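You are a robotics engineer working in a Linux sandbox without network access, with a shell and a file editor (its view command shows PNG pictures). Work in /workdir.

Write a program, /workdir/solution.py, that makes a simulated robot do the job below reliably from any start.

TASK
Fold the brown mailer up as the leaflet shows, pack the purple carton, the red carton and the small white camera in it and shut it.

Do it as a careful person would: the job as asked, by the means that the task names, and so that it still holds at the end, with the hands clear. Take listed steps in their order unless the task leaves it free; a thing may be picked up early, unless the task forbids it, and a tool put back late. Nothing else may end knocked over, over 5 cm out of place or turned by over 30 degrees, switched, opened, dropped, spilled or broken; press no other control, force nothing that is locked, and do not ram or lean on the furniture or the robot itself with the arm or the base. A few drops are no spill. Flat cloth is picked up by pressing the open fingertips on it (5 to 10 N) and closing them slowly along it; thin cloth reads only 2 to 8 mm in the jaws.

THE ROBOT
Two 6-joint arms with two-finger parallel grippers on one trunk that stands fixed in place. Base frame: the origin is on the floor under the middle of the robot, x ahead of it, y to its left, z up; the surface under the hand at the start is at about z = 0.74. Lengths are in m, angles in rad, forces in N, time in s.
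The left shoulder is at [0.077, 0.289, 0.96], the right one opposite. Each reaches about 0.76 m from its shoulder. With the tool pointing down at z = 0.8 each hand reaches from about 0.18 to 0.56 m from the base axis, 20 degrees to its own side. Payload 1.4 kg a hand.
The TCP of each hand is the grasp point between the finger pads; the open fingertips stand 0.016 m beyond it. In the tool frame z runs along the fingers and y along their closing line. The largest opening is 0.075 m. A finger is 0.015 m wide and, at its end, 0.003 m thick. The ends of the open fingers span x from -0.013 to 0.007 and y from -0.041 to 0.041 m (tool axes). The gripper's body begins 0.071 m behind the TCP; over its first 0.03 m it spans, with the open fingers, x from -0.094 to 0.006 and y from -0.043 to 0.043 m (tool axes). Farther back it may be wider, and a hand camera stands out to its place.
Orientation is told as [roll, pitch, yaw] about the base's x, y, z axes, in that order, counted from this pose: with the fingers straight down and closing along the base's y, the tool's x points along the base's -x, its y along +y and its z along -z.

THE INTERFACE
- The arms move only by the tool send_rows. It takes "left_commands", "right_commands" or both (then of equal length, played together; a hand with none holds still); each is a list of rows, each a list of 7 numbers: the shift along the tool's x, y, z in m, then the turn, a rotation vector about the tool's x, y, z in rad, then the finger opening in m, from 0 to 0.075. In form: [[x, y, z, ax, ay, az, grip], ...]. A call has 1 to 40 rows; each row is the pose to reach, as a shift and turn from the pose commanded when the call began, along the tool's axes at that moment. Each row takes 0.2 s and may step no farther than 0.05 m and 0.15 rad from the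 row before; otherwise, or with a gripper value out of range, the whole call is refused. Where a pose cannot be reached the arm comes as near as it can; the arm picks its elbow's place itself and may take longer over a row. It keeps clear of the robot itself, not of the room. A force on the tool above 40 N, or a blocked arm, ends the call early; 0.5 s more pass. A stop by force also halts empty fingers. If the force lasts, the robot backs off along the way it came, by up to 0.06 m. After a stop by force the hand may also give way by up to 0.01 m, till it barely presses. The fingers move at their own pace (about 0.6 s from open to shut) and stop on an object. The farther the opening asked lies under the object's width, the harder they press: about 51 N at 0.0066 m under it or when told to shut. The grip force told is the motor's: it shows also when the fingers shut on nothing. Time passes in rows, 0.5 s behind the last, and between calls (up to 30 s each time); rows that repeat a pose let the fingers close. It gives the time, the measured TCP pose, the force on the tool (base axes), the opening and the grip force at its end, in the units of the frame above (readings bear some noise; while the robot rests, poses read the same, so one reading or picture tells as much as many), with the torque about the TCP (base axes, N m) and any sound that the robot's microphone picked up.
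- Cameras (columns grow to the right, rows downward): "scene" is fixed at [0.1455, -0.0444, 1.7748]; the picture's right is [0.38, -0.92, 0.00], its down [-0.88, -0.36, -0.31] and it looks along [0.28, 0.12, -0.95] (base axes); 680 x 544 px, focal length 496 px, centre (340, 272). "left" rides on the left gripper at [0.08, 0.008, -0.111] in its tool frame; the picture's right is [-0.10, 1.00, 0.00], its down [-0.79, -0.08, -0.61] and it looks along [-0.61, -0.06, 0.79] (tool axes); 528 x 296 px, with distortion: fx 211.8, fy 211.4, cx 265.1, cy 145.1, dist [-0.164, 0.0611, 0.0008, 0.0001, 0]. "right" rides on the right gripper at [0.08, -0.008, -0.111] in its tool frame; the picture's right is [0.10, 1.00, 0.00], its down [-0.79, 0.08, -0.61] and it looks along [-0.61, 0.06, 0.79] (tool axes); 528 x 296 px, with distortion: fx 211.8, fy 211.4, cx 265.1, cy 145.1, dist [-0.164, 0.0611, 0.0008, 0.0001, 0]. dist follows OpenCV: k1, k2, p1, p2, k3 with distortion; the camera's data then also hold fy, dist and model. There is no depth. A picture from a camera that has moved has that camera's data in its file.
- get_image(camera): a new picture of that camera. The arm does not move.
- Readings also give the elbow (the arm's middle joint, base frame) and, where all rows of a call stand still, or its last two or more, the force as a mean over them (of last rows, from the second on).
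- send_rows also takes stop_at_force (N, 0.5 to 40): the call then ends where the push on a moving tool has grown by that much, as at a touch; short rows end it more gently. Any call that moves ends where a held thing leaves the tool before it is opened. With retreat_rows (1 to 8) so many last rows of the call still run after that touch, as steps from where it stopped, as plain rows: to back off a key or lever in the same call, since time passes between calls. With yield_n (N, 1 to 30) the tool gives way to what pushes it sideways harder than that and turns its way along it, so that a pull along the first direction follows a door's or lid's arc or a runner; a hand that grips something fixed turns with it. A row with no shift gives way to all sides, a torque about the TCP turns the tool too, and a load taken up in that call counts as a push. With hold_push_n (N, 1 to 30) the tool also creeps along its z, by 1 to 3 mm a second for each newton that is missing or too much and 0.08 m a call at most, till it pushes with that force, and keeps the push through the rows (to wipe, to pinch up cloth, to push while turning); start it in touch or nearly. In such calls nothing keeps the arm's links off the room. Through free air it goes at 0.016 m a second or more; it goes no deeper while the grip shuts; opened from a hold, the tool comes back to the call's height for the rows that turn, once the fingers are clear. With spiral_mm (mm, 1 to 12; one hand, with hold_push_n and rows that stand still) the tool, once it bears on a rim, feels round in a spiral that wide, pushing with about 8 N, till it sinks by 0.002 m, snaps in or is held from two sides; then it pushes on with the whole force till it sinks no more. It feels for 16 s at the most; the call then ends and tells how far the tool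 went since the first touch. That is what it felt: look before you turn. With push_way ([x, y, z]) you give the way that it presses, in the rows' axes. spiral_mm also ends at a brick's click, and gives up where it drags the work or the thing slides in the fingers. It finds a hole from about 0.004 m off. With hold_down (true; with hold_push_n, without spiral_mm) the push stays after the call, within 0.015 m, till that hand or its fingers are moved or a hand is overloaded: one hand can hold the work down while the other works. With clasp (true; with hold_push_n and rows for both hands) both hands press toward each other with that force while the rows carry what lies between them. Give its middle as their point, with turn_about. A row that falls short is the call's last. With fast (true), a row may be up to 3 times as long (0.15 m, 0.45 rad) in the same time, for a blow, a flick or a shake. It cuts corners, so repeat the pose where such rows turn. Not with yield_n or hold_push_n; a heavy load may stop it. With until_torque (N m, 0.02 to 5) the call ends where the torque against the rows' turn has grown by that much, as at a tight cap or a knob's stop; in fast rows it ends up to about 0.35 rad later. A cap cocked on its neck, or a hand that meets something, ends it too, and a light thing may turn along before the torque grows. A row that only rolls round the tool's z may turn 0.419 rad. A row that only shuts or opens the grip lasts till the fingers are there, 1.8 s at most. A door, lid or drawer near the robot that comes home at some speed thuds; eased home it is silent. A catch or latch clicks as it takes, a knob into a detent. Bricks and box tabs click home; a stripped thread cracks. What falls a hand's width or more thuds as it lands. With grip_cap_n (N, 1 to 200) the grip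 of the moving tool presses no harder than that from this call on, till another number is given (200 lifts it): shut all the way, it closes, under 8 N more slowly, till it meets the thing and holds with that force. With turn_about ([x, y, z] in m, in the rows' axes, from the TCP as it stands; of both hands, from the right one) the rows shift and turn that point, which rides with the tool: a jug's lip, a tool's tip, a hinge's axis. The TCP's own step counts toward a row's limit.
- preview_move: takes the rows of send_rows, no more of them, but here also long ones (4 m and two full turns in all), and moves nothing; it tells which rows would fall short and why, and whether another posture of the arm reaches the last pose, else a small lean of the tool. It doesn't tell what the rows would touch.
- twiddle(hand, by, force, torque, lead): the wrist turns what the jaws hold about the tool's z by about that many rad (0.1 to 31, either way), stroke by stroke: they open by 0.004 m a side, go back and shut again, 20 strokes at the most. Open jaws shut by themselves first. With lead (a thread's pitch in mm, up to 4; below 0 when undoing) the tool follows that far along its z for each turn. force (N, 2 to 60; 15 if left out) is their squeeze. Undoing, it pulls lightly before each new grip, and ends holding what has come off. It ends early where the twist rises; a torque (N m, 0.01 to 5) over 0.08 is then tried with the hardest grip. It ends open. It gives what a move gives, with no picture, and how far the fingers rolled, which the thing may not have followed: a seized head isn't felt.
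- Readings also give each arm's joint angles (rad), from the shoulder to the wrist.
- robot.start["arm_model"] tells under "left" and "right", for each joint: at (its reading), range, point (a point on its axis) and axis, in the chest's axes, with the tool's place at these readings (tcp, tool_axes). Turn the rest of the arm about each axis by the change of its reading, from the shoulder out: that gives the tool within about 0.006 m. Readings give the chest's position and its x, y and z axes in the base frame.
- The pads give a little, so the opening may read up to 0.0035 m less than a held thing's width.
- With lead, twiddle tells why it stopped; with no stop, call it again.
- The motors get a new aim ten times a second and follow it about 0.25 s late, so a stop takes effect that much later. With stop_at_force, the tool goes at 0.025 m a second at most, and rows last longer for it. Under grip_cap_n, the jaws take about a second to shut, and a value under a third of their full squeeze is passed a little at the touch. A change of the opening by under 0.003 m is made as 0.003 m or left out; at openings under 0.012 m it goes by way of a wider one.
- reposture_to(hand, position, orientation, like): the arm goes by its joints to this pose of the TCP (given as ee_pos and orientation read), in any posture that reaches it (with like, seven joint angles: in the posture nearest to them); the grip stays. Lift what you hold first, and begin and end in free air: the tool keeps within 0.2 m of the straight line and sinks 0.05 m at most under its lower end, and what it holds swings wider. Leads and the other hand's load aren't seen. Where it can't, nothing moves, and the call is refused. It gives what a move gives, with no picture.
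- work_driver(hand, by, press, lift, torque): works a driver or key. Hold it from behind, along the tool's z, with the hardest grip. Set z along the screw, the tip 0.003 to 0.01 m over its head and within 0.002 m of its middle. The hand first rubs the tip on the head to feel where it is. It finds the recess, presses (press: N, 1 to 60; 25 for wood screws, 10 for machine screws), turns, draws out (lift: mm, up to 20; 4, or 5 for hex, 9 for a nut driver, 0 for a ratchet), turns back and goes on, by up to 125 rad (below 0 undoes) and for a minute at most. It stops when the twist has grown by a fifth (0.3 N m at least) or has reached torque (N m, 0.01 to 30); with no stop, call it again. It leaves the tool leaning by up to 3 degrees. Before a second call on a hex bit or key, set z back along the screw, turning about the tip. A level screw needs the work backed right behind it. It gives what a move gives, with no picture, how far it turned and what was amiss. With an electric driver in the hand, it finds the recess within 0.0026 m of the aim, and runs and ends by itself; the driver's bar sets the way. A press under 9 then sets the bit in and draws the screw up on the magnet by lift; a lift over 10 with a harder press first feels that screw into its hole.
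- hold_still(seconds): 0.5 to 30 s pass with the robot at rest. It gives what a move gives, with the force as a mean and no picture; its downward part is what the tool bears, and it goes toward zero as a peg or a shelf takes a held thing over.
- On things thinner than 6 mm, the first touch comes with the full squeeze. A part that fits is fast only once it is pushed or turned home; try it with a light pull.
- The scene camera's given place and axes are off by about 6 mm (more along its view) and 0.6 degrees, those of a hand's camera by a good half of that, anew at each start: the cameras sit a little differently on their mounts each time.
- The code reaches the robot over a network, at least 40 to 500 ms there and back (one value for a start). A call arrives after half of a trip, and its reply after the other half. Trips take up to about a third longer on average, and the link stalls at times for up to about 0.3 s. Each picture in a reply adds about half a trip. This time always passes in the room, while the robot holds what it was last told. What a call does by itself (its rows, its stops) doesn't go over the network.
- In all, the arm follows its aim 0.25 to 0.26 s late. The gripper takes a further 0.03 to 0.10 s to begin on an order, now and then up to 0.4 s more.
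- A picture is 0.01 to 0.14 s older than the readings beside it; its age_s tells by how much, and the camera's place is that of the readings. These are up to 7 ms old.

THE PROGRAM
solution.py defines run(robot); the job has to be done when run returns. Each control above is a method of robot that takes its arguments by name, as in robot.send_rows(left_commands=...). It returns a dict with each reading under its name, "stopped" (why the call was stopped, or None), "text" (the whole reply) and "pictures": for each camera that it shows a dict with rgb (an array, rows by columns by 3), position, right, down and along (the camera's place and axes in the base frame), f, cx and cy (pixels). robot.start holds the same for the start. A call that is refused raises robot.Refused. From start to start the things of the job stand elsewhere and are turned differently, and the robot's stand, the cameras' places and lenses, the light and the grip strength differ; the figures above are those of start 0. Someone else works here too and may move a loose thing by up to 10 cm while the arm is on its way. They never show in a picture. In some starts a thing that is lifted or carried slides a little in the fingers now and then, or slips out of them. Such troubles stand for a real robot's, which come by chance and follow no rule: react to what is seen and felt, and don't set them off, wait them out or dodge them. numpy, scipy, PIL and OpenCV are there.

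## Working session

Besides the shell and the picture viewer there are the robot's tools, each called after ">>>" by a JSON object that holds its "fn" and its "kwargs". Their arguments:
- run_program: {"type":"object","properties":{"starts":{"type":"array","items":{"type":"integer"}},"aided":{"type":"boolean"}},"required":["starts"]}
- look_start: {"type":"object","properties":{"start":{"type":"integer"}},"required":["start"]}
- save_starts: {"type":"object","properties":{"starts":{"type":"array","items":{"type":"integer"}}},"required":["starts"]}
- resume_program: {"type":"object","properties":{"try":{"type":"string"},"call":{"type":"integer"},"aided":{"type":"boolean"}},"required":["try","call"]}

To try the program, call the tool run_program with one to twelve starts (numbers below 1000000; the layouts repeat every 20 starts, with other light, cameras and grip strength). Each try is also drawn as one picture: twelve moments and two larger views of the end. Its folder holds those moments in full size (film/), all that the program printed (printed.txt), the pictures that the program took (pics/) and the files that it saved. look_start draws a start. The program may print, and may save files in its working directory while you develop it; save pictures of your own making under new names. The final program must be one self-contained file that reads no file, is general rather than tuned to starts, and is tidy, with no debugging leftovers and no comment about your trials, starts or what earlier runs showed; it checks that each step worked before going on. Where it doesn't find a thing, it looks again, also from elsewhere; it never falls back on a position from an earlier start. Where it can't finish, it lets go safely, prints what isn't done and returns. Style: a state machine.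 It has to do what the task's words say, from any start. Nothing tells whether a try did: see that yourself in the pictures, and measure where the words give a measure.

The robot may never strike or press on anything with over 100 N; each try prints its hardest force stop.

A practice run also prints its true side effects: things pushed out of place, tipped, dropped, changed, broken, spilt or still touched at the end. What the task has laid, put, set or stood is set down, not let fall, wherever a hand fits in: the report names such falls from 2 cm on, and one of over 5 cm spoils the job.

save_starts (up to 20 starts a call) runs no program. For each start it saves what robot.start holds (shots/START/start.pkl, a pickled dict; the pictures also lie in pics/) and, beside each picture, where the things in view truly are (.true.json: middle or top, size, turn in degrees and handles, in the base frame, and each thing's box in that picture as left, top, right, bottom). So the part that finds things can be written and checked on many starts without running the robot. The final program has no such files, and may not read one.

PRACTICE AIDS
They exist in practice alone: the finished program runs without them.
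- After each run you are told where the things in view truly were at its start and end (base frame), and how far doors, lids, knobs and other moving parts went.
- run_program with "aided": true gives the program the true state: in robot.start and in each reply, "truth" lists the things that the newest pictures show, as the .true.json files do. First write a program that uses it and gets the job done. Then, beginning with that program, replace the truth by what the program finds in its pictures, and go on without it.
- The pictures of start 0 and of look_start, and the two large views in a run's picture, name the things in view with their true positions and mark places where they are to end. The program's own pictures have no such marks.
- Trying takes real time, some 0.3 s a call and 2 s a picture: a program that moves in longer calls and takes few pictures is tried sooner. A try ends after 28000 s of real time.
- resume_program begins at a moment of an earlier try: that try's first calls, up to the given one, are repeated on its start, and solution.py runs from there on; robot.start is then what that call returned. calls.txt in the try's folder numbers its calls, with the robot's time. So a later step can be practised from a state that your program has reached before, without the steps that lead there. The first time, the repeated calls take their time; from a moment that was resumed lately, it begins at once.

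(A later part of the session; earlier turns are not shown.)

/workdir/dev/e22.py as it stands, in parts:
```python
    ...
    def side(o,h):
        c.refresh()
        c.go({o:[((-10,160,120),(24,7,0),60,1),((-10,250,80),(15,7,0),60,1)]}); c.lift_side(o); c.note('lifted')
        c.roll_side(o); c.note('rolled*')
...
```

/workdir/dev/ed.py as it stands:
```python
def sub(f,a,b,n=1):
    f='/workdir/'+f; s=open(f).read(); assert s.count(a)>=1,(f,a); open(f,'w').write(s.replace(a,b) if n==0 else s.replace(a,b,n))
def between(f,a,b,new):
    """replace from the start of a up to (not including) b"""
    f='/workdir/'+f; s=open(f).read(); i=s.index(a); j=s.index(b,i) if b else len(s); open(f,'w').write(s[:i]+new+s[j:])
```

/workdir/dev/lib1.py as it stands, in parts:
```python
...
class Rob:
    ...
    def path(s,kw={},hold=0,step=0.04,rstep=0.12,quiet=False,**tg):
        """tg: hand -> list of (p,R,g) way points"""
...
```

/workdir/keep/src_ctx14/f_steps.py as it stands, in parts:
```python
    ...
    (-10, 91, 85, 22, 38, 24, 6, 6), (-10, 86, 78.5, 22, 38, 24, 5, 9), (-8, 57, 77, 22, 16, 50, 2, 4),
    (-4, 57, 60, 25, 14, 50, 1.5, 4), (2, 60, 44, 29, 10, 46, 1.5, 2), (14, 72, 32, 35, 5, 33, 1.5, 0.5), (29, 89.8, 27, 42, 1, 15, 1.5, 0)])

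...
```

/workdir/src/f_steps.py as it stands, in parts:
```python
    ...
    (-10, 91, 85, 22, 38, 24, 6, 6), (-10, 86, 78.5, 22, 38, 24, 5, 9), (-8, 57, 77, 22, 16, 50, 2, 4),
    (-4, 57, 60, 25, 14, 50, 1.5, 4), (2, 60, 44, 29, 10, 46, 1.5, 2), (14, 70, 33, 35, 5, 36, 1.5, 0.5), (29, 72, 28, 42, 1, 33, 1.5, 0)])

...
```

```bash
cd /workdir && cat src/i_job.py dev/go.py dev/dbg.py dev/e36.py
```

```text
# ---------------------------------------------------------------- the job

SHUTTING = on_table(0.4, -0.005, 0)


class Job(Closer):
    """The states of the job. Each one acts, checks what came of it and returns the state that follows."""

    def __init__(self, robot):
        super().__init__(robot)
        self.worker = self.holder = self.place = None
        self.waiting = list(THINGS)

    def swap(self):
        self.worker, self.holder = self.holder, self.worker

    def nearer_first(self):
        """The hands, beginning with the one that reaches its back ear more easily."""
        return sorted(self.both, key=lambda hand: np.linalg.norm(carry(self.box, (0.114, 0.1 * hand.sign, 0)) - hand.chain.points[0]))

    def angle(self, panel):
        """The angle at which a panel of the working hand's side was last seen."""
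        return self.angles.get(f"{self.worker.side} {panel}", 0)

    def check(self, panel, *also):
        """Look at the mailer with the working hand, and return the angle of a panel."""
        name = panel if panel in PANELS else f"{self.worker.side} {panel}"
        self.see(self.worker, name, also=also)
        return self.angles[name]

    def locate(self):
        """find the flat mailer"""
        for hand in self.both:
            self.arms.anchor(hand)
        self.box = None
        self.go({hand: [OVERVIEWS[self.attempt % len(OVERVIEWS)]] for hand in self.both}, frame=ROOM)
        sightings = self.sight()
        if len(sightings) < 2:
            return self.locate
        self.box = calibrate(self.both, sightings, blank_in(sightings[0]))
        self.go({self.left: [((380, 60, 160), (22, 0, 0), 75)], self.right: [((380, 150, 160), (22, 0, 0), 75)]},
                frame=on_table(0, self.box[1, 3], 0))
        ahead = self.sight()
        if len(ahead) < 2 or max(apart(self.box, blank_in(sighting)) for sighting in ahead) > 25:
            return self.locate
        self.box = calibrate(self.both, sightings + ahead, self.box)
        for view, place, _ in sightings + ahead:
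            view.place = self.box @ place
        left, right = (free_beside(view, self.box) for view, *_ in sightings)
        self.log('free', left / MM, right / MM)
        self.lane = self.box[1, 3] + np.clip((left - right) / 2 + 0.004, -0.025, 0.025)     # what stands on the right is the taller
        self.place = choose_place(ahead[0][0], self.box, self.lane)
        return self.square

    def square(self):
        """draw the flat mailer to where both hands can work on it"""
        self.go({hand: [self.towing().up(90)] for hand in self.both})
        sightings = self.sight()
        if not sightings:
            return self.locate
        before, self.box = self.box, blank_in(min(sightings, key=lambda sighting: np.trace(sighting[2])))
        self.log('square', gap(self.box, self.place)[[0, 1, 5]] * (1000, 1000, 57.3))
        if apart(before, self.box) > 35:
            return self.square
        if apart(self.box, self.place) < 6 + 1.5 * self.attempt:
            return self.survey
        target = self.box @ nudge(1.15 * gap(self.box, self.place))     # the fingertips creep over the card
        if abs(gap(self.box, self.place)[5]) > 3 * DEG:     # the lid only goes ahead once it is lined up
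            target[0, 3] = min(self.box[0, 3] + 0.02, self.place[0, 3] - 0.04)
        self.slide(target)
        return self.square

    def survey(self):
        """calibrate the hands on the flat mailer"""
        sightings, frame = [], self.box
        for way in SURVEY:
            self.go({hand: [way] for hand in self.both}, frame=frame)
            sightings += self.sight()
            if {view.hand for view, *_ in sightings} != set(self.both):
                return self.locate
            self.box = calibrate(self.both, sightings, self.box)
        agreeing = [sighting for sighting in sightings if apart(self.box, blank_in(sighting)) < 8]
        self.log('misfit', [round(apart(self.box, blank_in(sighting))) for sighting in sightings], 'off', apart(self.box, self.place))
        if len(agreeing) < 9:
            return self.survey
        self.box = calibrate(self.both, agreeing, self.box)
        if apart(self.box, self.place) > 25:
            return self.square
        self.lane += self.box[1, 3] - frame[1, 3]
        self.worker, self.holder = self.nearer_first()
        self.pin(self.holder, PIN_FLAT)
        if self.see(self.worker) > 15:
            self.unpin(self.pinned)
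            self.pinned = None
            return self.square
        return self.crease_side

    def crease_side(self):
        """break in the crease of a side flap while there is room for it"""
        self.go({self.worker: [((-10, 245, 90), (24, 7, 0), 75, 1)]})
        raised = self.prise(self.worker, self.side_flap(self.worker))
        self.angles[self.worker.side + " inner"] = 14 * raised
        self.see(self.worker)
        if not raised:
            return self.crease_side
        return self.front_ear if "front" in self.angles else self.front_wall

    def front_wall(self):
        """stand the front wall up"""
        turning = Way((-80, 120, 130), (15, 15, -50), 30)
        self.go({self.worker: [turning, ((-110, 105, 90), (4, 16, -90), 75, -1)]})
        if self.angles.get("front", 0) > 8 or self.prise(self.worker, FRONT_WALL):
            self.turn_over(self.worker, FRONT_WALL, 138, 10)
        self.go({self.worker: [turning]})
        return self.front_ear if self.check("front", FROM_SIDE) > 70 else self.front_wall

    def front_ear(self):
        """fold a front ear in"""
        self.go({self.worker: [((-70, 145, 120), (6, 0, 0), 36)]})
        self.fold_front_ear(self.worker, 168 + 5 * self.attempt)
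        return self.make_room if self.check("front ear") > 86 else self.front_ear

    def make_room(self):
        """push the things away from the edge of a back ear"""
        hand = self.worker
        for thing in THINGS:
            if thing.side == hand.side:
                place = self.find(hand, thing)
                if place is None:
                    continue
                rim = self.footprint(hand, thing, place)
                inner = rim[np.abs(rim[:, 0] - 95) < 30, 1].min(initial=999)
                self.log(thing.name, 'inner edge', inner)
                if inner < 184:
                    self.drag(hand, thing, place, self.on_mailer(hand, place) + (0, 191 - inner))
                    return self.make_room
        return self.back_ear

    def back_ear(self):
        """fold a back ear in"""
        self.go({self.worker: [((20, 160, 120), (15, 7, 0), 50, 1), ((80, 165, 90), (20, 7, 0), 50, 1)]})
        for _ in range(1 + self.attempt if self.angle("back ear") < 8 else 0):
            self.flick(self.worker, BACK_EAR)
        self.turn_over(self.worker, BACK_EAR, 170, 3.5)
        if self.check("back ear") < 86:
            return self.back_ear
        return self.back_wall if self.holder.side + " back ear" in self.angles else self.change_hands

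    def change_hands(self):
        """hold the mailer with the other hand"""
        self.swap()
        self.pin(self.holder, PIN_EARS)
        self.see(self.worker)
        return self.crease_side

    def back_wall(self):
        """stand the back wall up"""
        self.swap()
        self.pin(self.holder, PIN_WALLS)
        self.see(self.worker)
        self.go({self.worker: [((95, 110, 110), (16, 0, 0), 36)]})
        held = self.raise_back_wall(self.worker)
        self.unpin(self.pinned)
        self.pinned = (self.worker, held, self.box)
        self.swap()
        self.angles["lid"] = 0
        if self.check("back", FROM_SIDE) < 82:
            raise Trouble("the back wall has slipped out of the fingers")
        return self.clamp

    def clamp(self):
        """set the front wall upright and hold both walls by their ears"""
        held = self.pinned[1]
        self.hold(self.worker, self.clamp_ears(self.worker))
        self.leave_ear(self.holder, held)
        self.swap()
        self.see(self.worker, "front", "back", self.worker.side + " front ear", self.worker.side + " back ear", also=[FROM_SIDE])
        if min(self.angles["front"], self.angles["back"]) < 84:
            raise Trouble("the front and back walls do not stay upright")
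        return self.side_up

    def side_up(self):
        """raise a side flap"""
        self.go({self.worker: [((-10, 160, 120), (24, 7, 0), 60, 1), ((-10, 245, 90), (24, 7, 0), 60, 1)]})
        self.lift_side(self.worker)
        self.note("lifted")
        return self.side_over

    def side_over(self):
        """roll a side wall over the ears and lock it"""
        self.roll_side(self.worker)
        self.note("rolled*")
        holding = self.lock_side(self.worker)
        self.angles.update({f"{self.worker.side} {panel}": 90 for panel in ("outer", "top", "inner")})
        angles = self.pinned[1].angles
        self.hold(self.worker, holding)
        self.let_go(self.holder, angles)
        self.swap()
        self.see(self.worker)
        if self.angle("outer") < 80:
            return self.side_up
        return self.move_out

    def move_out(self):
        """move the folded mailer to where there is room to fill and shut it"""
        hand, hold, frame = self.pinned
        eased = hold._replace(push=-2 * UP, twist=(0, 0, 0))
        self.go({hand: [eased]}, 0.06, frame)
        self.box = on_table(0.405, np.clip(-0.005, self.lane - 0.02, self.lane + 0.02), 0)
        self.go({hand: [eased]}, 0.05, rest=2)
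        self.let_go(hand, hold.angles)
        self.see(hand)
        return self.wing

    def wing(self):
        """fold a wing of the lid"""
        self.hold_wall(self.holder)
        self.see(self.worker)
        self.fold_wing(self.worker, 170 + 3 * self.attempt)
        self.leave_wall(self.holder)
        if self.check("wing", FROM_FRONT) < 85:
            return self.wing
        self.swap()
        return self.wing if self.angle("wing") < 85 else self.fill

    def fill(self):
        """pack the things"""
        thing = self.waiting[0]
        self.go({hand: [BESIDE] for hand in self.both})
        self.pack(thing)
        self.see(self.arms.hands[thing.side])
        if self.lies_inside(self.arms.hands[thing.side], thing):
            self.waiting.pop(0)
        return self.fill if self.waiting else self.centre

    def centre(self):
        """bring the mailer to where both hands reach its lid"""
        if apart(self.box, SHUTTING) < 24:
            return self.shut
        hand = self.left if self.box[1, 3] > 0 else self.right
        self.go({hand: [BESIDE] for hand in self.both})
        self.bring(hand, SHUTTING)
        self.see(hand)
        return self.centre

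    def shut(self):
        """shut the lid"""
        self.worker, self.holder = self.both
        self.go({hand: [BESIDE] for hand in self.both})
        self.tuck_in(self.worker, self.holder)
        self.angles.update(lid=90, tuck=90)
        return self.inspect

    def inspect(self):
        """keep the lid shut"""
        self.go({hand: [LOOK] for hand in self.both})
        lid = self.check("lid", FROM_SIDE)
        if lid > max(88 - 2 * self.attempt, 84):
            return None
        if lid < 62:
            self.angles["tuck"] = 45
            return self.centre
        self.go({self.holder: [self.on_lid(lid)[0].up(60), self.on_lid(lid, 0, 10)[0]]})
        self.press_lid(self.holder, lid)
        return self.inspect

    def run(self, state=None):
        state, visits = state or self.locate, Counter()
        while state:
            key = (state, self.worker, len(self.waiting))
            self.attempt = visits[key]
            visits[key] += 1
            if self.attempt > 7:
                raise Trouble(f"it has not been possible to {state.__doc__}")
            self.enter(state)
            state = state()

    def enter(self, state):
        pass


# aided driver: the job with the truth in place of see() and find(); records pictures
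TRACE=True; VIEWS=((200,35),); STOP=None; FROM=None; MORE=True; LAYOUT=None; CHEAT=True
SETUP=dict(box=(.402,.002,0))
def tname(n): return {'front':'front wall','back':'back wall'}.get(n) or n
class Go(Dev):
    looks=[]; state=''
    def log(s,*w): print('   .',*[round(float(x),1) if isinstance(x,(float,np.floating)) else x for x in w])
    def note(s,tag):
        if s.rep: return Dev.note(s,tag)
        print('  ',tag,s.news())
    def go(s,ways,*a,**k):
        try: return Dev.go(s,ways,*a,**k)
        finally:
            m=[t for t in s.arms.reply.get('truth') or [] if t['name']=='brown mailer']
            if m:
                now=np.r_[np.array(m[0]['centre'][:2])*1000,m[0]['yaw']*2.]; old=getattr(s,'lastbox',now); s.lastbox=now
                if np.abs(now-old).max()>=5 and s.state not in ('square','move_out','centre'): print('   >> box jumped',np.round(now-old),'call',s.robot.n,*[s.tip(h) for h in s.both])
    def shoot(s,hand,tag,names=()):
        r=s.robot.get_image(camera=hand.side); T={t['name'].replace('brown mailer ',''):t for t in r.get('truth') or []}; s.tr.update(T)
        plain=lambda h:{k:(v.copy() if isinstance(v,np.ndarray) else v) for k,v in h.__dict__.items() if k!='chain'}
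        s.looks.append(dict(n=s.robot.n,cam=hand.side,tag=tag,state=s.state,names=names,hands={h.side:plain(h) for h in s.both},truth=dict(s.tr),seen=list(T),box=s.box,angles=dict(s.angles),box0=getattr(s,'box0',None),tbox=s.tbox))
        pickle.dump((s.robot.start['arm_model'],s.looks),open('looks.pkl','wb'))
        return View(r['pictures'][hand.side],hand)
    def tangle(s,n):
        if s.rep: return 90 if s.state=='clamp' else s.robot.angles()[n]
        for k,t in s.tr.items():
            if k.replace(' lid wing',' wing').replace(' wall','').replace(' flap','').replace(' strip','')==n: return t['now']
        print('NO TRUTH',n,list(s.tr)); return 0
    def __init__(s,robot):
        Dev.__init__(s,robot); s.tag=('sight',())
        if not s.rep: s.arms.look=lambda cam:s.shoot(s.arms.hands[cam],*s.tag)
    def seen(s):
        return s.box0@inverse(s.tbox)@s.truebox()
    def see(s,hand,*names,also=()):
        if s.rep:
            s.go({hand:[LOOK,*also,LOOK]}); s.refresh()
            for n in names: s.angles[n]=s.tangle(n)
            return 0
        s.tag=('see',names); moved=Job.see(s,hand,*names,also=also); s.tag=('sight',())
        if s.tr: print('  see',hand.side,{n:'%.0f/%.0f'%(s.angles[n],s.tangle(n)) for n in names},'moved %.0f err'%moved,np.round(gap(s.seen(),s.box)[[0,1,5]]*[1000,1000,57.3],1),s.news())
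        else: print('  see',hand.side,{n:'%.0f'%s.angles[n] for n in names},'moved %.0f'%moved)
        return moved
    def glance(s,hand,thing,near=None):
        if s.rep: b=s.robot.d.body(thing.name); return on_table(*b.xpos[:2],rotvec(b.xmat.reshape(3,3))[2]),1
        s.tag=('find',(thing.name,)); p,q=Job.glance(s,hand,thing,near); s.tag=('sight',()); t=s.tr.get(thing.name); e=''
        if t and p is not None: e=np.round(gap(s.box0@inverse(s.tbox)@on_table(*t['centre'][:2],((t['yaw']+180)%180-90)*DEG),p)[[0,1,5]]*[1000,1000,57.3])
        print('  glance',thing.name[:3],'q%d'%(100*q),p is not None and np.round(s.on_mailer(hand,p)),'err',e); return p,q
    def make_room(s): return s.back_ear if s.rep else Job.make_room(s)
    def locate(s):
        if s.rep: s.box=s.robot.base(); s.lane=s.box[1,3]; s.place=s.box; return s.survey
        n=Job.locate(s)
        if n==s.square and s.tr: m=s.tr['brown mailer']; print('  box',s.box[:2,3],rotvec(s.box[:3,:3])[2]/DEG,'true',m['centre'],m['yaw']+90,'place',s.place[:2,3],rotvec(s.place[:3,:3])[2]/DEG)
        return n
    def survey(s):
        if s.rep:
            for w in SURVEY: s.go({h:[w] for h in s.both})
            s.worker,s.holder=s.nearer_first()
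            s.pin(s.holder,PIN_FLAT); return s.crease_side
        pin=s.pin
        def first(*a):
            if s.tr: s.tbox=s.truebox(); s.box0=s.box; print('  belief err',gap(s.tbox,s.box)[[0,1,5]]*[1000,1000,57.3])
            pin(*a)
        s.pin=first; n=Job.survey(s); del s.pin
        return n
    def enter(s,state):
        name=state.__name__; s.state=name; side=s.worker.side[0] if s.worker else ''
        tag=f'{name}_{side}{len(s.waiting) if name=="fill" else ""}{s.attempt or ""}'
        if s.rep: print('--',tag,s.robot.report())
        else: s.who=dict(worker=s.worker and s.worker.side,waiting=len(s.waiting),clicks=s.arms.clicks); s.ck(tag)
        if STOP and tag.startswith(STOP): raise StopIteration
BOXED={'front':90,'back':90,'front ear':90,'back ear':90,'outer':90,'top':90,'inner':90}
def run(robot):
    c=Go(robot); state=None
    if c.at:
        state=getattr(c,c.state); c.waiting=THINGS[3-c.who['waiting']:]
        if c.who['worker']: c.worker=c.arms.hands[c.who['worker']]; c.holder=[h for h in c.both if h is not c.worker][0]
        for h in c.both:
            if not h.push.any(): c.arms.anchor(h,h.command)
    if FROM:
        c.box=c.robot.base(); c.lane=c.box[1,3]; c.worker,c.holder=c.both; c.angles={n:a for n,a in c.robot.angles().items() if a}; c.go({h:[LOOK] for h in c.both}); state=getattr(c,FROM)
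    try: c.run(state); print('DONE',c.news()); builtins.print('DONE')
    except StopIteration: pass
    except Trouble as e: print('TROUBLE',c.state,e,c.news()); builtins.print('TROUBLE',c.state,e)
    except Exception: import traceback; print('TROUBLE',traceback.format_exc()); builtins.print('BUG',traceback.format_exc()[-150:])
    finally: pickle.dump(c.moves,open('moves.pkl','wb'))


# ---------------------------------------------------------------- development only
import builtins, pickle, time
np.set_printoptions(precision=4, suppress=True, linewidth=200)
_LOG = open('out.txt', 'w')
def print(*a): builtins.print(*a, file=_LOG, flush=True)
def tool(az, tilt, yaw):
    return rot(np.array([np.sin(az * DEG), -np.cos(az * DEG), 0]) * tilt * DEG) @ rot_z(yaw * DEG) @ DOWN
VIEWS = ((170, 25), (90, 10)); QUIET = False; TRACE = False
RESUME = None
class Counted:
    def __init__(s, robot): s._r = robot; s.n = 0; s.start = robot.start; s.Refused = robot.Refused
    def __getattr__(s, k):
        f = getattr(s._r, k)
        def call(**a): s.n += 1; return f(**a)
        return call
class Dev(Job):
    def __init__(s, robot):
        s.rep = type(robot).__name__ == 'Rep'; s.tr = {}; s.tbox = None; s.at = None
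        if not s.rep: robot = Counted(robot)
        if RESUME and not s.rep: robot.start = dict(robot.start, **RESUME['start']); robot.n = RESUME['n']
        super().__init__(robot); s.robot = robot; s.arms.log = lambda *w: print('   **' if w[0] == 'STOP' else '   ~', *w); s.moves = []
        if RESUME and not s.rep:
            s.at = RESUME['name']; s.__dict__.update(RESUME['cell'])
            for h in s.both: h.__dict__.update(RESUME[h.side]); h.push = np.r_[h.push, 0, 0, 0][:6]
            if isinstance(getattr(s, 'pinned', None), tuple): s.pinned = (s.arms.hands[s.pinned[0]], Way(*s.pinned[1]), s.pinned[2])
    def ck(s, name):
        if s.rep: return
        plain = lambda v: isinstance(v, (np.ndarray, dict, float, int, str, type(None)))
        st = dict(name=name, n=s.robot.n, start={k: v for k, v in {**s.robot.start, **s.arms.reply}.items() if k not in ('pictures', 'text')}, cell={k: v for k, v in s.__dict__.items() if plain(v) and k not in ('at', 'rep')})
        if getattr(s, 'pinned', None): st['cell']['pinned'] = (s.pinned[0].side, tuple(s.pinned[1]), s.pinned[2])
        for h in s.both: st[h.side] = {k: v for k, v in h.__dict__.items() if plain(v)}
        pickle.dump(st, open(f'ck_{name}.pkl', 'wb')); print('CK', name, s.robot.n, 't=%.0f' % s.arms.reply['t'])
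    def begin(s):
        if s.rep: s.box = s.robot.base()
        else:
            s.survey(); s.truth('left', 'right'); s.tbox = s.truebox(); s.box0 = s.box
    def truebox(s):
        m = s.tr['brown mailer']; yaw = (m['yaw'] + 90) * DEG
        return on_table(*m['centre'][:2], yaw)
    def refresh(s):
        if s.rep: B = s.robot.base(); s.box = on_table(B[0, 3], B[1, 3], rotvec(B[:3, :3])[2])
        else: s.box = s.box0 @ inverse(s.tbox) @ s.truebox()
    def truth(s, *cams, tag='', views=()):
        if s.rep:
            print(tag, s.robot.report())
            if views: s.robot.snap(*views, tag=tag)
            s.tr = {k: dict(now=v) for k, v in s.robot.angles().items()}; return s.tr
        seen = {}
        for c in cams or ('scene', 'left', 'right'):
            r = s.robot.get_image(camera=c)
            for t in r.get('truth') or []: seen[t['name'].replace('brown mailer ', '')] = t
        sh = lambda n: n.replace('left ', 'l').replace('right ', 'r').replace('front ear', 'FE').replace('back ear', 'BE')
        m = seen.get('brown mailer', {})
        if tag or s.changed(seen): print(tag, '   box', m.get('centre'), m.get('yaw'), m.get('tilt'), ' '.join('%s=%.0f' % (sh(k), t['now']) for k, t in seen.items() if abs(t.get('now', 0) - s.tr.get(k, {}).get('now', 0)) >= 1))
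        s.tr.update(seen); return s.tr
    def note(s, tag):
        if s.rep and QUIET and tag[:4] != 'rest': return
        s.truth(tag=tag, views=VIEWS if '*' in tag else ())
    def go(s, ways, speed=0.2, frame=None, say=False, **opts):
        st = super().go(ways, speed, frame, **opts); r = s.arms.reply; f = s.box if frame is None or isinstance(frame, dict) else frame
        extra = {k: v for k, v in r.items() if not (k.startswith(('left_', 'right_', 'chest', 'left joints', 'right joints')) or k in ('text', 't', 'truth', 'pictures', 'stopped', 'stops so far') or not v)}
        if 'heard' in extra: print('   heard', extra['heard'])
        s.moves += [(getattr(s.robot, 'n', 0), getattr(s, 'state', ''), h.side, speed, h.aim, h.heading, h.push, h.joints, h.force) for h in ways]
        return st
    def trace(s, h, steps, w, extra):
        if TRACE: print('   ', steps[-1] if isinstance(steps[-1], str) else round(float(steps[-1]), 1), 'err', np.round(s.where(h, w[3]) - w[0], 1), 'x%.1f w%.1f F%.0f' % (extra, h.width * 1000, h.force[2]), s.news())
    def dump(s, *names):
        B = inverse(s.truebox())
        for n in names:
            t = s.tr[n]; print('     ', n, np.round(carry(B, t['centre']) * 1000, 1), {k: v for k, v in t.items() if k not in ('name', 'box', 'centre')})
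    def changed(s, seen): return any(abs(t.get('now', 0) - s.tr.get(k, {}).get('now', 0)) >= 1 for k, t in seen.items())
    def tip(s, h, finger=0): return np.round(carry(inverse(s.box) @ h.pose, [0, h.sign * finger * h.width / 2, .016]) * 1000 * [1, h.sign, 1], 1)
    def news(s):
        if s.rep: return s.robot.report()
        now = dict(x.split('=') for x in s.live().replace('lid wing', 'W').replace('l top','lT').replace('r top','rT').replace('left', 'l').split(' ') if '=' in x); m = s.tr.get('brown mailer', {}); now['box'] = '%s,%s,%s' % (m['centre'][0], m['centre'][1], m['yaw']) if m else ''
        old = getattr(s, 'old', {}); s.old = {**old, **now}
        return ' '.join(f'{k}={v}' for k, v in now.items() if old.get(k) != v)
    def live(s):
        if s.rep: return s.robot.report()
        sh = lambda n: n.replace('brown mailer ', '').replace('left ', 'l').replace('right ', 'r').replace('front ear', 'FE').replace('back ear', 'BE').replace(' wall top', 'T').replace('wall top', 'T').replace(' wall', '')
        T = s.arms.reply.get('truth') or []; m = [t for t in T if t['name'] == 'brown mailer']
        for t in T: s.tr[t['name'].replace('brown mailer ', '')] = t
        return ' '.join('%s=%.0f' % (sh(t['name']), t['now']) for t in T if abs(t.get('now', 0)) >= 1) + ''.join(' box %s %s t%s' % (t['centre'], t['yaw'], t['tilt']) for t in m)
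    def mv(s, h, pts, speed=.1, tag='', **o):
        st = Cell.go(s, {h: pts}, speed, **o); w = Way(*pts[-1])
        print(tag, np.round(w[0]), 'err', np.round(s.tip(h, w[3]) - w[0], 1), 'F', h.force * [1, h.sign, 1], 'w%.0f' % (h.width * 1000), s.live(), (st or '')[:90], *[v for k, v in s.arms.reply.items() if 'sound' in k or 'heard' in k]); return st
def lock_side(self, hand):
    def pressing(force, opening, lead=0):
        return Way((30, 104.8 - opening / 2, 22), (42, lead, 0), opening, 0, (0, 0, -force), twist=(0, -62 * force, 0))
    def say(tag):
        self.news(); T=self.tr; print(tag, 'T%.1f I%.1f O%.1f' % tuple(T[hand.side+' '+n]['now'] for n in ('wall top','inner wall','outer wall')), 'w%.1f F%.0f' % (hand.width*1000, hand.force[2]), np.round(self.where(hand)))
    clicks=self.arms.clicks; self.ck('rolled')
    self.go({hand: [pressing(0, 33, 1), pressing(28, 33, 1)]}, 0.05); say('pressed')
    for _ in range(4): self.go({hand: [pressing(28, 33, 1)]}, 0.05, rest=6); say('wait')
    self.go({hand: [pressing(4, 33, 1)]}, 0.05); say('eased')
    for w in (27,22,18,15,12): self.go({hand: [pressing(4, w, 1)]}, 0.05, rest=2); say(w)
    self.go({hand: [pressing(21, 12, 1)]}, 0.05, rest=4); say('pressed')
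    if self.arms.clicks==clicks:
      for lead in (-3,-6,-9,-12,0):
        self.go({hand: [pressing(21, 12, lead)]}, 0.013); say(lead)
    self.go({hand: [pressing(30, 15, 2)]}, 0.02, rest=12); say('home')
    raise StopIteration
Go.lock_side=lock_side
```

```bash
cd /workdir && cat src/g_pack.py src/h_lid.py; cat dev/mk.sh dev/v.sh dev/l.sh
```

```text
# ---------------------------------------------------------------- packing

SOFT = 9        # N of grip for the things
PITCH = 32      # the fingers' tilt while they hold a thing, which keeps the hand clear of the lid


BESIDE = Way((-30, 185, 118), (PITCH, 0, 0), 72)
SEEK = [Way((50, 185, 150), (25, 0, 0), 72), Way((20, 205, 150), (22, 0, -25), 72), BESIDE, Way((-50, 170, 150), (5, 10, 0), 72)]
HULL = np.array([(88, 0, -121, 24), (-20, 0, -70, 62), (-80, 0, -70, 56), (-44, 0, -170, 40), (-44, 0, -240, 48)]) * MM    # balls


def slanted(pitch, yaw):
    """The tool's angles with the jaws turned by yaw and the fingers pitched about their closing line."""
    return pitch * np.cos(yaw * DEG), -pitch * np.sin(yaw * DEG), yaw


class Packer(Folder):
    def glance(self, hand, thing, near=None):
        """Look for a thing from where the hand is, near a place or else anywhere outside the mailer. Returns its pose and match."""
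        xs, ys = np.arange(0.2, 0.76, 0.004), self.box[1, 3] + hand.sign * np.arange(-0.04, 0.42, 0.004)
        points = grid(xs, ys)
        allowed = (np.abs(carry(inverse(self.box), points)[..., :2]) > (0.07, 0.11)).any(axis=-1)
        if near is not None:
            allowed &= np.linalg.norm(points - near[:3, 3], axis=-1) < 0.04
        return search_thing(self.arms.look(hand.side), thing, xs, ys, allowed)

    def find(self, hand, thing):
        """The pose of a thing, from one clear view of it or from two that agree; None if it is not to be seen."""
        doubtful = []
        for way in SEEK:
            self.go({hand: [way]})
            place, match = self.glance(hand, thing)
            if match > 0.5:
                if match > 0.75 or any(apart(place, other) < 25 for other in doubtful):
                    return place
                doubtful.append(place)
        return None

    def still_there(self, hand, thing, place):
        """A closer look: the pose of a thing if it lies still near the given place, else None."""
        for _ in range(3):
            before, (place, match) = place, self.glance(hand, thing, place)
            if match < 0.5 or apart(before, place) > 40:
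                return None
            if apart(before, place) < 8:
                return place
        return None

    def footprint(self, hand, thing, place):
        """Points round the foot of a thing, on the mailer and told for the left side, in mm."""
        square = [(a, b) for a, b in product(np.linspace(-0.5, 0.5, 9), repeat=2) if max(abs(a), abs(b)) == 0.5]
        return carry(inverse(self.box) @ place, np.pad(square, ((0, 0), (0, 1))) * thing.size * MM) / MM * (1, hand.sign, 1)

    def has_room(self, hand, target, opening):
        """Whether the hand reaches a pose clear of the mailer, with its camera and open fingers over the lane that the blank took up."""
        balls = carry(target, HULL[:, :3])
        u, v, _ = carry(inverse(self.box), balls).T
        beside = np.hypot(np.maximum(np.abs(u) - 0.07, 0), np.maximum(np.abs(v) - 0.1, 0)) > HULL[:, 3]
        low = [(balls[0], 0.25, 0.115)]
        for way in (1, -1):
            low += [(carry(target, (0, way * opening / 2, 0)), 0.236 if opening else 1, 0.09), (carry(target, (0, way * 0.043, -0.071)), 0.255, 0.1)]
        in_lane = all(hand.sign * (point[1] - self.lane) < edge or point[2] > TABLE + height for point, edge, height in low)
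        return beside.all() and in_lane and hand.reaches(target)

    def fits(self, hand, ways, frame):
        return all(self.has_room(hand, *way.within(frame, hand.sign)[:2]) for way in ways)

    def choose_grasp(self, hand, thing, place):
        """The best grasp for which there is room, if there is one, and whether it suits packing."""
        options = product((0, 8, -8, 16, -16), (PITCH, PITCH + 6))
        for skew, pitch in sorted(options, key=lambda o: abs(o[0]) / 8 + (o[1] - PITCH) / 7):
            grasp = Way((0, 0, 2 + thing.size[2] / 4), slanted(pitch, skew), thing.size[1] + 22)
            if self.fits(hand, (grasp, grasp.back(65), grasp.back(90).up(30)), place):
                return grasp, abs(skew) <= 8
        return None, False

    def stage(self, hand):
        """Where beside the mailer a thing is laid for a better grasp."""
        return 60, max(170, 186 + hand.sign * (self.lane - self.box[1, 3]) / MM)

    def on_mailer(self, hand, place):
        return carry(inverse(self.box), place[:3, 3])[:2] / MM * (1, hand.sign)

    def drag(self, hand, thing, place, goal):
        """Draw a thing sideways and then lengthways to a goal beside the mailer, with the closed fingers on its top."""
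        u, v = self.on_mailer(hand, place)
        options = product((0, 20, -20, 35, -35, 50, -50), (PITCH, 42, 52, 22), (0, thing.size[0] / 4))
        for yaw, pitch, short in sorted(options, key=lambda o: abs(o[0]) / 20 + abs(o[1] - PITCH) / 8 + o[2] / 6):
            top = Way((u - short, v, thing.size[2] + 1), slanted(pitch, yaw))
            if self.fits(hand, (top, top.back(50).up(40)), self.box):
                break
        else:
            raise Trouble(f"the {thing.name} is out of reach")
        self.go({hand: [top.back(50).up(60), top.back(40).up(10)]}, grip_cap_n=200)
        now = self.still_there(hand, thing, place)
        if now is not None and np.linalg.norm(gap(place, now)[:2]) < 0.012:
            route = [top] + [Way((along - short, goal[1], top.tip[2]), slanted(pitch, 0)) for along in (u, goal[0])]
            route[1:] = [way if self.fits(hand, [way], self.box) else way._replace(angles=top.angles) for way in route[1:]]
            self.go({hand: [top.up(8), top, top._replace(push=-5 * UP)]}, 0.05)
            for start, end in zip(route, route[1:]):
                pull = np.subtract(end.tip, start.tip)
                push = 2.3 * pull / max(np.linalg.norm(pull), 10) - 5 * UP
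                self.go({hand: [start._replace(push=push), end._replace(push=push)]}, 0.08)
            top = route[-1]
            self.go({hand: [top._replace(push=-5 * UP), top]}, 0.06)
        self.go({hand: [top.back(30).up(60)]})

    def take(self, hand, thing):
        """Pick a thing up, with a second look from just above it. Returns the grasp, if it holds, and whether that suits packing."""
        place = self.find(hand, thing)
        if place is None:
            raise Trouble(f"the {thing.name} is not to be seen")
        grasp, suits = self.choose_grasp(hand, thing, place)
        if not grasp:
            self.drag(hand, thing, place, self.stage(hand))
            return None, False
        self.go({hand: [grasp.back(90).up(30), grasp.back(65)]}, frame=place)
        before, place = place, self.still_there(hand, thing, place)
        if place is None or apart(before, place) > 40 or not self.choose_grasp(hand, thing, place)[0]:
            self.go({hand: [grasp.back(90).up(30)]}, frame=before)
            return None, False
        grasp, suits = self.choose_grasp(hand, thing, place)
        self.go({hand: [grasp.back(40), grasp]}, 0.07, place)
        self.trace(hand, ['at'], grasp, 0)
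        held = grasp._replace(opening=30)
        self.go({hand: [held]}, 0.06, place, grip_cap_n=SOFT, rest=4)
        self.trace(hand, ['shut'], grasp, 0)
        if not self.holds(hand, thing):
            self.go({hand: [grasp, grasp, grasp.back(90).up(30)]}, 0.12, place)
            return None, False
        self.go({hand: [held.up(12)] + suits * [held.back(90).up(30)]}, 0.12, place, carrying=True)
        return held, suits

    @staticmethod
    def holds(hand, thing):
        return -5 < hand.width / MM - thing.size[1] < 14

    def set_down(self, hand, spot, opening):
        self.go({hand: [spot, spot._replace(push=-3 * UP)]}, 0.04)
        self.trace(hand, ['down'], spot, 0)
        free = spot._replace(opening=opening)
        self.go({hand: [spot, free, free]}, 0.06)
        return free

    def lay_nearer(self, hand, held):
        spot = held._replace(tip=np.add(held.tip, (*self.stage(hand), 0)))
        self.go({hand: [spot.up(12)]}, 0.12, carrying=True)
        self.go({hand: [self.set_down(hand, spot, 72).back(30).up(90)]})

    def put_in(self, hand, thing, held):
        """Carry the held thing in between the wings and set it down."""
        spot = held._replace(tip=(7, 32, held.tip[2] + thing.floor), angles=(np.hypot(*held.angles[:2]), 0, 0))
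        route = [(-50, 175, 114), (-50, 14, 112), (2, 16, 102), (7, 20, 66), (7, 32, 52)]
        self.go({hand: [spot._replace(tip=tip) for tip in route]}, 0.15, carrying=True)
        self.trace(hand, ['over'], spot, 0)
        free = self.set_down(hand, spot, thing.size[1] + 8)
        self.go({hand: [free._replace(tip=tip) for tip in route[::-1]]}, 0.15)

    def lies_inside(self, hand, thing):
        """Whether a thing's colour covers enough of the part of the mailer's inside that shows from the front."""
        self.go({hand: [FROM_FRONT]})
        view = self.arms.look(hand.side)
        self.go({hand: [LOOK]})
        ground = grid(np.arange(0.34, 0.6, 0.01), self.box[1, 3] + np.arange(-0.26, 0.26, 0.01))
        inside = carry(self.box, np.array(list(product(range(0, 52, 2), range(-80, 81, 2), [thing.floor + thing.size[2]]))) * MM)
        area = 4 * sample(likeness(view, thing, ground), view.project(inside)).sum()
        self.log('inside', area)
        return area > 1200

    def pack(self, thing):
        hand = self.arms.hands[thing.side]
        for _ in range(8):
            held, suits = self.take(hand, thing)
            print('held', held and np.round(held.angles), suits)
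            if suits:
                return self.put_in(hand, thing, held)
            if held:
                self.lay_nearer(hand, held)
        raise Trouble(f"the {thing.name} cannot be picked up")


# ---------------------------------------------------------------- the lid

def face(name, point, **angles):
    """A point on a panel's outer face in mm, and the direction that folds the panel further."""
    frame = panel_frames(np.eye(4), {key.replace("_", " "): angle for key, angle in {"back": 90, **angles}.items()})[name]
    return carry(frame, np.array([*point, 0]) * MM) / MM, frame[:3, 2]


# The tuck flap's way into the mailer: the lid's angle and its own, the fingers' pitch and opening, and both torques in N mm.
TUCK = np.array([(2, 0, 2, 0, 60, 0), (4, 20, 24, 0, 100, 220), (4, 40, 44, 0, 100, 220), (3, 60, 63, 0, 90, 220), (2, 78, 80, 0, 80, 220),
                 (6, 88, 74, 28, 150, 200), (12, 98, 66, 38, 220, 200), (19, 106, 58, 38, 230, 200), (27, 113, 52, 38, 230, 200),
                 (35, 120, 48, 38, 230, 200), (43, 125, 48, 38, 230, 200), (50, 122, 50, 0, 230, 140), (57, 119, 53, 0, 230, 120),
                 (64, 116, 56, 0, 230, 110)])
PINCHED = 4     # up to this step the flap lies between the jaws


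class Closer(Packer):
    def hold_wall(self, hand, force=200):
        """Pinch a side wall near the front and press the mailer to the table by it."""
        across = Way((-8, 100, 54), (52, 0, 0), 34)
        self.go({hand: [across._replace(tip=(-20, 110, 125), angles=(35, 0, 0)), across._replace(tip=(-12, 100, 86))]})
        self.go({hand: [across]}, 0.08)
        pinch = across._replace(opening=10, grip=0)
        self.pinch(hand, pinch, force)
        self.hold(hand, pinch._replace(push=-5 * UP))

    def bring(self, hand, place):
        """Slide the folded mailer to a place by one of its side walls."""
        self.hold_wall(hand, 20)
        eased = self.pinned[1]._replace(push=-1 * UP)
        self.go({hand: [eased]}, 0.06)
        self.box = place
        self.go({hand: [eased]}, 0.06, rest=2)
        self.leave_wall(hand)

    def leave_wall(self, hand):
        here = Way(self.where(hand), (52, 0, 0), 30)
        self.go({hand: [here._replace(opening=10, grip=0)]}, 0.1)
        self.go({hand: [here, here._replace(tip=(-14, 100, 90)), here._replace(tip=(-20, 150, 115), angles=(35, 10, 0))]}, 0.12)

    def fold_wing(self, hand, last=170):
        """Fold a wing flat against the lid with a fingertip, so that it springs back to about a right angle."""

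        def way(angle, extra=0.0):
            lean = np.interp(angle, (0, 20, 90, 140), (0, 6, 0, -8))
            point, onward = face("left wing", (132.5 + 50, 92 + 43), lid=lean, left_wing=angle)
            tilt = [np.interp(angle, (0, 90, 130, 170), values) for values in ((15, 22, 45, 52), (45, 42, 25, 15))]
            force = resistance(max(angle, 0), 111) / 43 * (angle > 0) + extra
            return Way(point - 5 * onward, (*tilt, 0), push=force * onward), onward

        behind = way(-15)[0]
        self.go({hand: [behind._replace(tip=(0, 200, 130), angles=(15, 30, 0)), behind._replace(tip=(80, 195, 140))]})
        self.settle(hand, behind)
        self.drive(hand, way, np.linspace(10, last, 12), rigid=True)
        self.work(hand, [way(last, -0.5)[0]], 0.08, rigid=True, rest=10)
        self.note("over*")
        back = [way(angle)[0]._replace(push=(0, 0, 0)) for angle in (150, 125, 100, 75)]
        self.work(hand, back + [back[-1]._replace(tip=(-10, 170, 135), angles=(25, 20, 0))], 0.14)

    @staticmethod
    def on_lid(angle, force=0.0, clear=0.0):
        """A fingertip on the lid's outer face, and the direction that shuts the lid."""
        point, onward = face("lid", (132.5 + 62, 45), lid=angle)
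        return Way(point + (3, 0, 2) - clear * onward, (3, 48, 0), push=force * onward), onward

    def tuck_in(self, hand, other):
        """Turn the tuck flap down between the jaws, then push it in with one fingertip while the other hand leans the lid."""
        v = -32     # in line with the other hand, or the two pushes would turn the mailer

        def ways(step, radius, extras=(0, 0)):
            lid, tuck, pitch, opening, lid_torque, tuck_torque = (np.interp(step, range(len(TUCK)), column) for column in TUCK.T)
            angles = (0, 45, -90, pitch)
            point, onward = face("tuck", (252 + radius, v), lid=lid, tuck=tuck)
            if step > PINCHED:
                force = tuck_torque / radius + extras[0]
                rest = lid_torque - force * (radius + 119.5 * np.cos(tuck * DEG))
                point -= np.interp(lid + tuck - pitch, (0, 70), (0, 4.5)) * onward
                return (Way(point, angles, opening, 1, force * onward), onward), self.on_lid(lid, max(rest, 0) / 62 + extras[1])
            lever = np.cross(point - on_panel("lid", (252, v), back=90, lid=lid), OUT)
            push = (lid_torque - tuck_torque) / 120 * face("lid", (252, 0), lid=lid)[1] - 4 * UP
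            pinch = Way(point + onward * CARD / 2, angles, push=push, twist=(push @ lever - tuck_torque) * OUT)
            return (pinch, 0 * UP), (self.on_lid(lid, 0, 4)[0], 0 * UP)

        pinch = ways(0, 44)[0][0]._replace(push=(0, 0, 0), twist=(0, 0, 0))
        astride = pinch._replace(opening=56)
        self.go({hand: [((-10, 170, 190), (15, 25, -45), 56), astride._replace(tip=(50, 150, 255)), astride._replace(tip=(55, v + 35, 270))],
                 other: [((20, 190, 125), (20, 25, 0)), ((105, 170, 160), (8, 40, 0)), self.on_lid(-10, 0, 12)[0]]}, grip_cap_n=200)
        self.go({hand: [astride], other: [self.on_lid(-4, 0, 7)[0]]}, 0.08)
        self.go({hand: [pinch] * 4})
        self.trace(hand, ['pinch'], pinch, 0)
        radius, extras = self.where(hand)[2] - on_panel("lid", (252, 0), back=90)[2], np.zeros(2)
        for first in range(0, len(TUCK) - 1):
            halfway, (work, lean) = ways(first + 0.5, radius, extras), ways(first + 1, radius, extras)
            self.go({hand: [halfway[0][0], work[0]], other: [halfway[1][0], lean[0]]}, 0.06)
            lags = np.array([(work[0].tip - self.where(hand, 1)) @ work[1], (lean[0].tip - self.where(other)) @ lean[1]])
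            extras = np.clip(extras + (0.08, 0.15) * np.clip(lags, -12, 15), -2, 4)
            self.trace(hand, [first + 1], work[0], extras[0])
            if first > 3: self.trace(other, [first + 1], lean[0], extras[1])
        self.note("in*")
        last = work[0]._replace(push=(0, 0, 0))
        self.go({hand: [last, last._replace(tip=last.tip + (-25, 0, 18))], other: [self.on_lid(65, 4)[0]]}, 0.06)
        self.note("free*")
        self.press_lid(other, 70)

    def press_lid(self, hand, first):
        """Press the lid home with a fingertip that is at it or just above it."""
        for angle in np.linspace(first, 92, 4):
            self.go({hand: [self.on_lid(angle, 6)[0]]}, 0.04)
            self.trace(hand, [angle], self.on_lid(angle)[0], 0)
        self.go({hand: [self.on_lid(92, 9)[0]]}, 0.04, rest=5)
        self.note("home*")
        self.go({hand: [self.on_lid(90)[0], self.on_lid(90)[0].up(70)]}, 0.06, rest=10)
        self.note("end*")
#!/bin/bash
# dev/mk.sh [-r RUNNUMBER CHECKPOINT] EXP...
cd /workdir; R=""
if [ "$1" = -r ]; then R=$(python3 -c "
import pickle,base64,glob,sys,zlib
f=glob.glob('runs/$2*/ck_$3.pkl')[0]; b=open(f,'rb').read()
print('import base64,zlib; RESUME=pickle.loads(zlib.decompress(base64.b64decode(%r)))'%base64.b64encode(zlib.compress(b)).decode()); print('resume try',f.split('/')[1],'call',pickle.loads(b)['n'],file=sys.stderr)"); shift 3; fi
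(cat src/[a-y]_*.py dev/dbg.py; echo "$R"; cat $(for e in "$@"; do echo dev/$e.py; done)) > solution.py; python3 -m py_compile solution.py
#!/bin/bash
# vision summary of a run: dev/v.sh RUN [FROM] [TO]
cd /workdir; sed -n "/^CK ${2:-locate}/,/^CK ${3:-zzz}/p" runs/$1*/out.txt | grep -E '^CK|see |glance|TROUBLE|DONE|\*\*|belief|inside|fit [1-9]|>>|held' | sed -E 's/^CK ([a-z_0-9]*) ([0-9]*) t=.*/\1@\2/; s/ +/ /g; s/(err \[[^]]*\]).*/\1/; s/see (left|right) //; s/(left|right) //g; s/'"'"'//g; s/\{\} //; s/\[ /[/g; s/ \]/]/g; s/\. / /g; s/\.\]/]/g; s/moved /m/; s/ err / /; s/glance //; s/; the commanded.*//' | cut -c1-130 | paste -sd' '
#!/bin/bash
# dev/l.sh RUN FROM TO : condensed log between two checkpoints
cd /workdir; sed -n "/^CK $2/,/^CK ${3:-zzz}/p" runs/$1*/out.txt | grep -v 'sight' | sed -E 's/ +/ /g; s/\[ /[/; s/ \]/]/; s/ err / /; s/ x-?0\.0//; s/box=0/b=/; s/~ settle /~/; s/^ //; s/(-?[0-9]+)\.[0-9]*([] ])/\1\2/g; s/(-?[0-9]+)\.[0-9]*([] ])/\1\2/g; s/; the commanded.*//' | cut -c1-${4:-140} | paste -sd'|' | sed 's/|CK /\n/g; s/ |/|/g'
```

```bash
cd /workdir && python3 - <<'E'
import sys; sys.path.insert(0,'dev')
from ed import *
sub('src/f_steps.py',"(14, 70, 33, 35, 5, 36, 1.5, 0.5), (29, 72, 28, 42, 1, 33, 1.5, 0)])","(14, 72, 32, 35, 5, 33, 1.5, 0.5), (29, 89.8, 27, 42, 1, 15, 1.5, 0)])")
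E
for r in 075_start13 075_start19 074_start4 071_start4 071_start12; do echo "== $r"; ck=$(grep -o 'CK side_over_[lr]' runs/$r/out.txt | head -1 | cut -c4-); sed -n "1,/^CK $ck/p" runs/$r/out.txt | grep -oE '(front|back)=[0-9]+' | awk -F= '{a[$1]=$2} END{for(k in a) printf "%s=%s ",k,a[k]; print ""}'; dev/l.sh $r $ck side_up 100 | head -1 | cut -c1-1100; done
```

```text
== 075_start13
front=92 back=92 
CK side_over_l 257 t=430|5 [-2 -2 0] x-0 w23 F6 lT=13 linner=29 louter=90 lBE=92 lW=-4|6 [-2 -1 0] x-0 w23 F7 lT=28 linner=31|7 [-2 0 0] x-0 w24 F12 lT=54 lBE=93 lW=-2|8 [-7 -0 -3] x-0 w49 F4 lT=65 linner=34|9 [-8 -2 -1] x-1 w49 F4 linner=53 front=91|10 [-7 -1 -0] x-1 w45 F3 linner=71 back=91|11 [-6 1 -3] x-1 w32 F2 linner=95 rFE=93 lT=64|12 [-8 1 -5] x-1 w12 F2 linner=112 lBE=91 rFE=92 rBE=93 lFE=91 lT=65 b=.393,0.024,-93.0|rolled*|pressed [-10 0 -6] w15 F26 linner=103 lBE=90 lT=72 lFE=90|** STOP stopped in row 23 (left hand): the held thing left the tool|swept [-9 2 -5] w11 F19 linner=108 rBE=92 lT=70 b=.394,0.024,-93.0|home [-10 1 -6] w14 F25 linner=107|pressed [-11 2 -8] w14 F25 b=.395,0.024,-93.0|** STOP stopped in row 24 (left hand): the held thing left the tool|swept [-9 2 -6] w11 F23 linner=108 rFE=91 b=.396,0.023,-93.0|home [-9 1 -6] w14 F25 linner=107 rFE=92|pressed [-12 3 -11] w14 F24|** STOP stopped in row 26 (left hand): the held thing left the tool|swept [-8 2 -6] w10 F22 linner=109 lT=69 lW=-1 b=.397,0.023,-93.0|home [-8 1 -6] w14 F22 linner=108 lT=70|TROUBLE side_over
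== 075_start19
front=92 back=92 
CK side_over_l 264 t=364|5 [-2 0 0] x0 w24 F6 lT=17 linner=27 louter=90 lW=-3|6 [-3 3 -0] x0 w24 F10 lT=35 lW=-4 b=.391,0.074,-91.0|7 [-3 7 3] x1 w24 F17 lT=44 lFE=93 lW=-5|8 [-4 4 -0] x1 w49 F6 lT=61 linner=33 louter=91 lFE=99 lBE=99 lW=-2 b=.392,0.072,-92.0|9 [-8 -3 -7] x0 w49 F3 linner=62 lT=62 rFE=90 lFE=98 louter=90 lBE=98 front=91|10 [-10 -1 -4] x-0 w44 F5 linner=77 lFE=97 back=91|11 [-10 -2 -5] x-0 w33 F2 linner=94 lFE=92 lBE=95 rBE=90|12 [-11 -2 -6] x-1 w14 F1 linner=112 lBE=90 lFE=90 b=.395,0.072,-93.0|rolled*|pressed [-14 1 -8] w14 F27 linner=104 lT=71|** STOP stopped in row 23 (left hand): the held thing left the tool|swept [-12 2 -6] w11 F20 linner=99 lT=80 b=.395,0.071,-93.0|home [-13 1 -8] w14 F23 linner=96 rBE=91 lT=83|. fit 0 0 9.6|see right {} moved 10 [-0 -2 0] linner=91 lT=90 back=90 lW=-1 rW=-1 rFE=91 lid=-1 b=.396,0.071,-93.0
== 074_start4
front=92 back=92 
CK side_over_l 251 t=360|5 [-3 0 -1] x-0 w23 F7 lT=15 linner=28 louter=91 lFE=96 lW=-2|6 [-3 2 -0] x0 w23 F10 lT=32 linner=29 lFE=97 lW=-3 b=.407,0.067,-92.0|7 [-3 6 1] x0 w23 F17 lT=49 linner=27 lW=-4|8 [-6 0 -1] x0 w49 F3 lT=62 rFE=91 linner=35 rBE=91 louter=90 lFE=98 lW=-1|9 [-8 -3 -3] x-0 w50 F3 linner=59 front=91|10 [-9 -1 -4] x-0 w44 F4 linner=76 lFE=97 back=91|11 [-10 -1 -4] x-1 w33 F2 linner=94 louter=88 lFE=91 lBE=92 b=.407,0.066,-92.0|12 [-12 0 -6] x-1 w12 F2 louter=90 linner=115 lBE=90 rFE=90 lFE=90 rBE=90 b=.409,0.066,-93.0|rolled*|pressed [-13 1 -8] w16 F26 linner=102 lT=72|** STOP stopped in row 23 (left hand): the held thing left the tool|swept [-11 1 -6] w12 F18 linner=98 rFE=91 rBE=91 lT=81 b=.41,0.066,-93.0|home [-14 1 -11] w14 F25 linner=96 lT=84|. fit 0 0 8.7|see right {} moved 9 [1 -1 0] linner=92 lT=88 back=90 rW=-1 lid=-1
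== 071_start4
front=92 back=91 
CK side_over_l 250 t=363|5 [-3 -2 -0] x-0 w24 F7 lT=20 linner=28 louter=90 lFE=95|6 [-4 -2 -3] x-0 w24 F6 lT=50 lFE=96|7 [-4 1 -0] x-0 w24 F12 lT=64 linner=29|8 [-7 2 0] x-0 w50 F6 linner=30 lFE=94|9 [-8 -2 -3] x-1 w50 F4 linner=56 rFE=91 lFE=95 rBE=91 front=91|10 [-7 -3 -1] x-1 w47 F2 linner=72 lFE=93 back=90|11 [-7 -0 -2] x-1 w31 F2 linner=92 lFE=92 lT=65 lBE=96 b=.399,0.069,-93.0|12 [-9 0 -5] x-1 w13 F2 linner=111 lBE=90 rFE=90 lFE=90 lT=66 b=.4,0.068,-94.0|rolled*|pressed [-13 1 -8] w16 F26 linner=103 rBE=90 lT=72|** STOP stopped in row 19 (left hand): the held thing left the tool|swept [-11 1 -5] w11 F28 linner=108 rFE=91 rBE=91 lT=70 b=.401,0.068,-94.0|home [-14 2 -10] w14 F28 linner=107|pressed [-12 2 -10] w14 F26|** STOP stopped in row 19 (left hand): the held thing left the tool|swept [-10 2 -6] w11 F25 linner=108 b=.402,0.068,-94.0|home [-11 2 -7] w13 F26|pressed [-13 3 -11] w14 F29|** STOP stopped in row 18 (left hand): the held thing left the tool|swept [-10 2 -7] w11 F25 rFE=90 rBE=90|home [-9 1 -6] w14 F26 rFE=91 rBE=91|TROUBLE side_over the tabs of the left side do not
== 071_start12
front=91 back=92 
CK side_over_r 275 t=479|5 [-0 -5 3] x-0 w24 F4 rT=36 rinner=13 router=88 rBE=90 rW=-6|6 [0 -2 3] x-0 w23 F8 rT=40 lFE=89 rinner=15|7 [-0 0 4] x0 w24 F15 rT=49 lFE=90 rinner=17 router=89 rW=-5|8 [-4 0 -5] x-0 w49 F3 rT=71 rinner=30 lBE=90 router=90 rW=-2|9 [-6 -0 -1] x-0 w49 F5 rinner=46|10 [-6 1 -1] x-0 w44 F3 rinner=66 rT=70 back=91|11 [-6 1 -1] x-0 w31 F3 rinner=86 lFE=91 lBE=91 b=.406,0.019,-101.0|12 [-7 -2 -2] x-0 w15 F1 rinner=107 lFE=92 rFE=90 rT=69 lBE=92 b=.41,0.02,-99.0|rolled*|pressed [-12 -0 -6] w15 F26 rT=70|** STOP stopped in row 18 (right hand): the held thing left the tool|heard click, click|swept [-11 0 -6] w12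 F20 rinner=99 rT=80 b=.41,0.021,-99.0|home [-13 -0 -8] w14 F22 rinner=98 rT=82|see left {} rinner=92 rT=88 rW=-1 lBE=91 b=.411,0.02,-99.0
```

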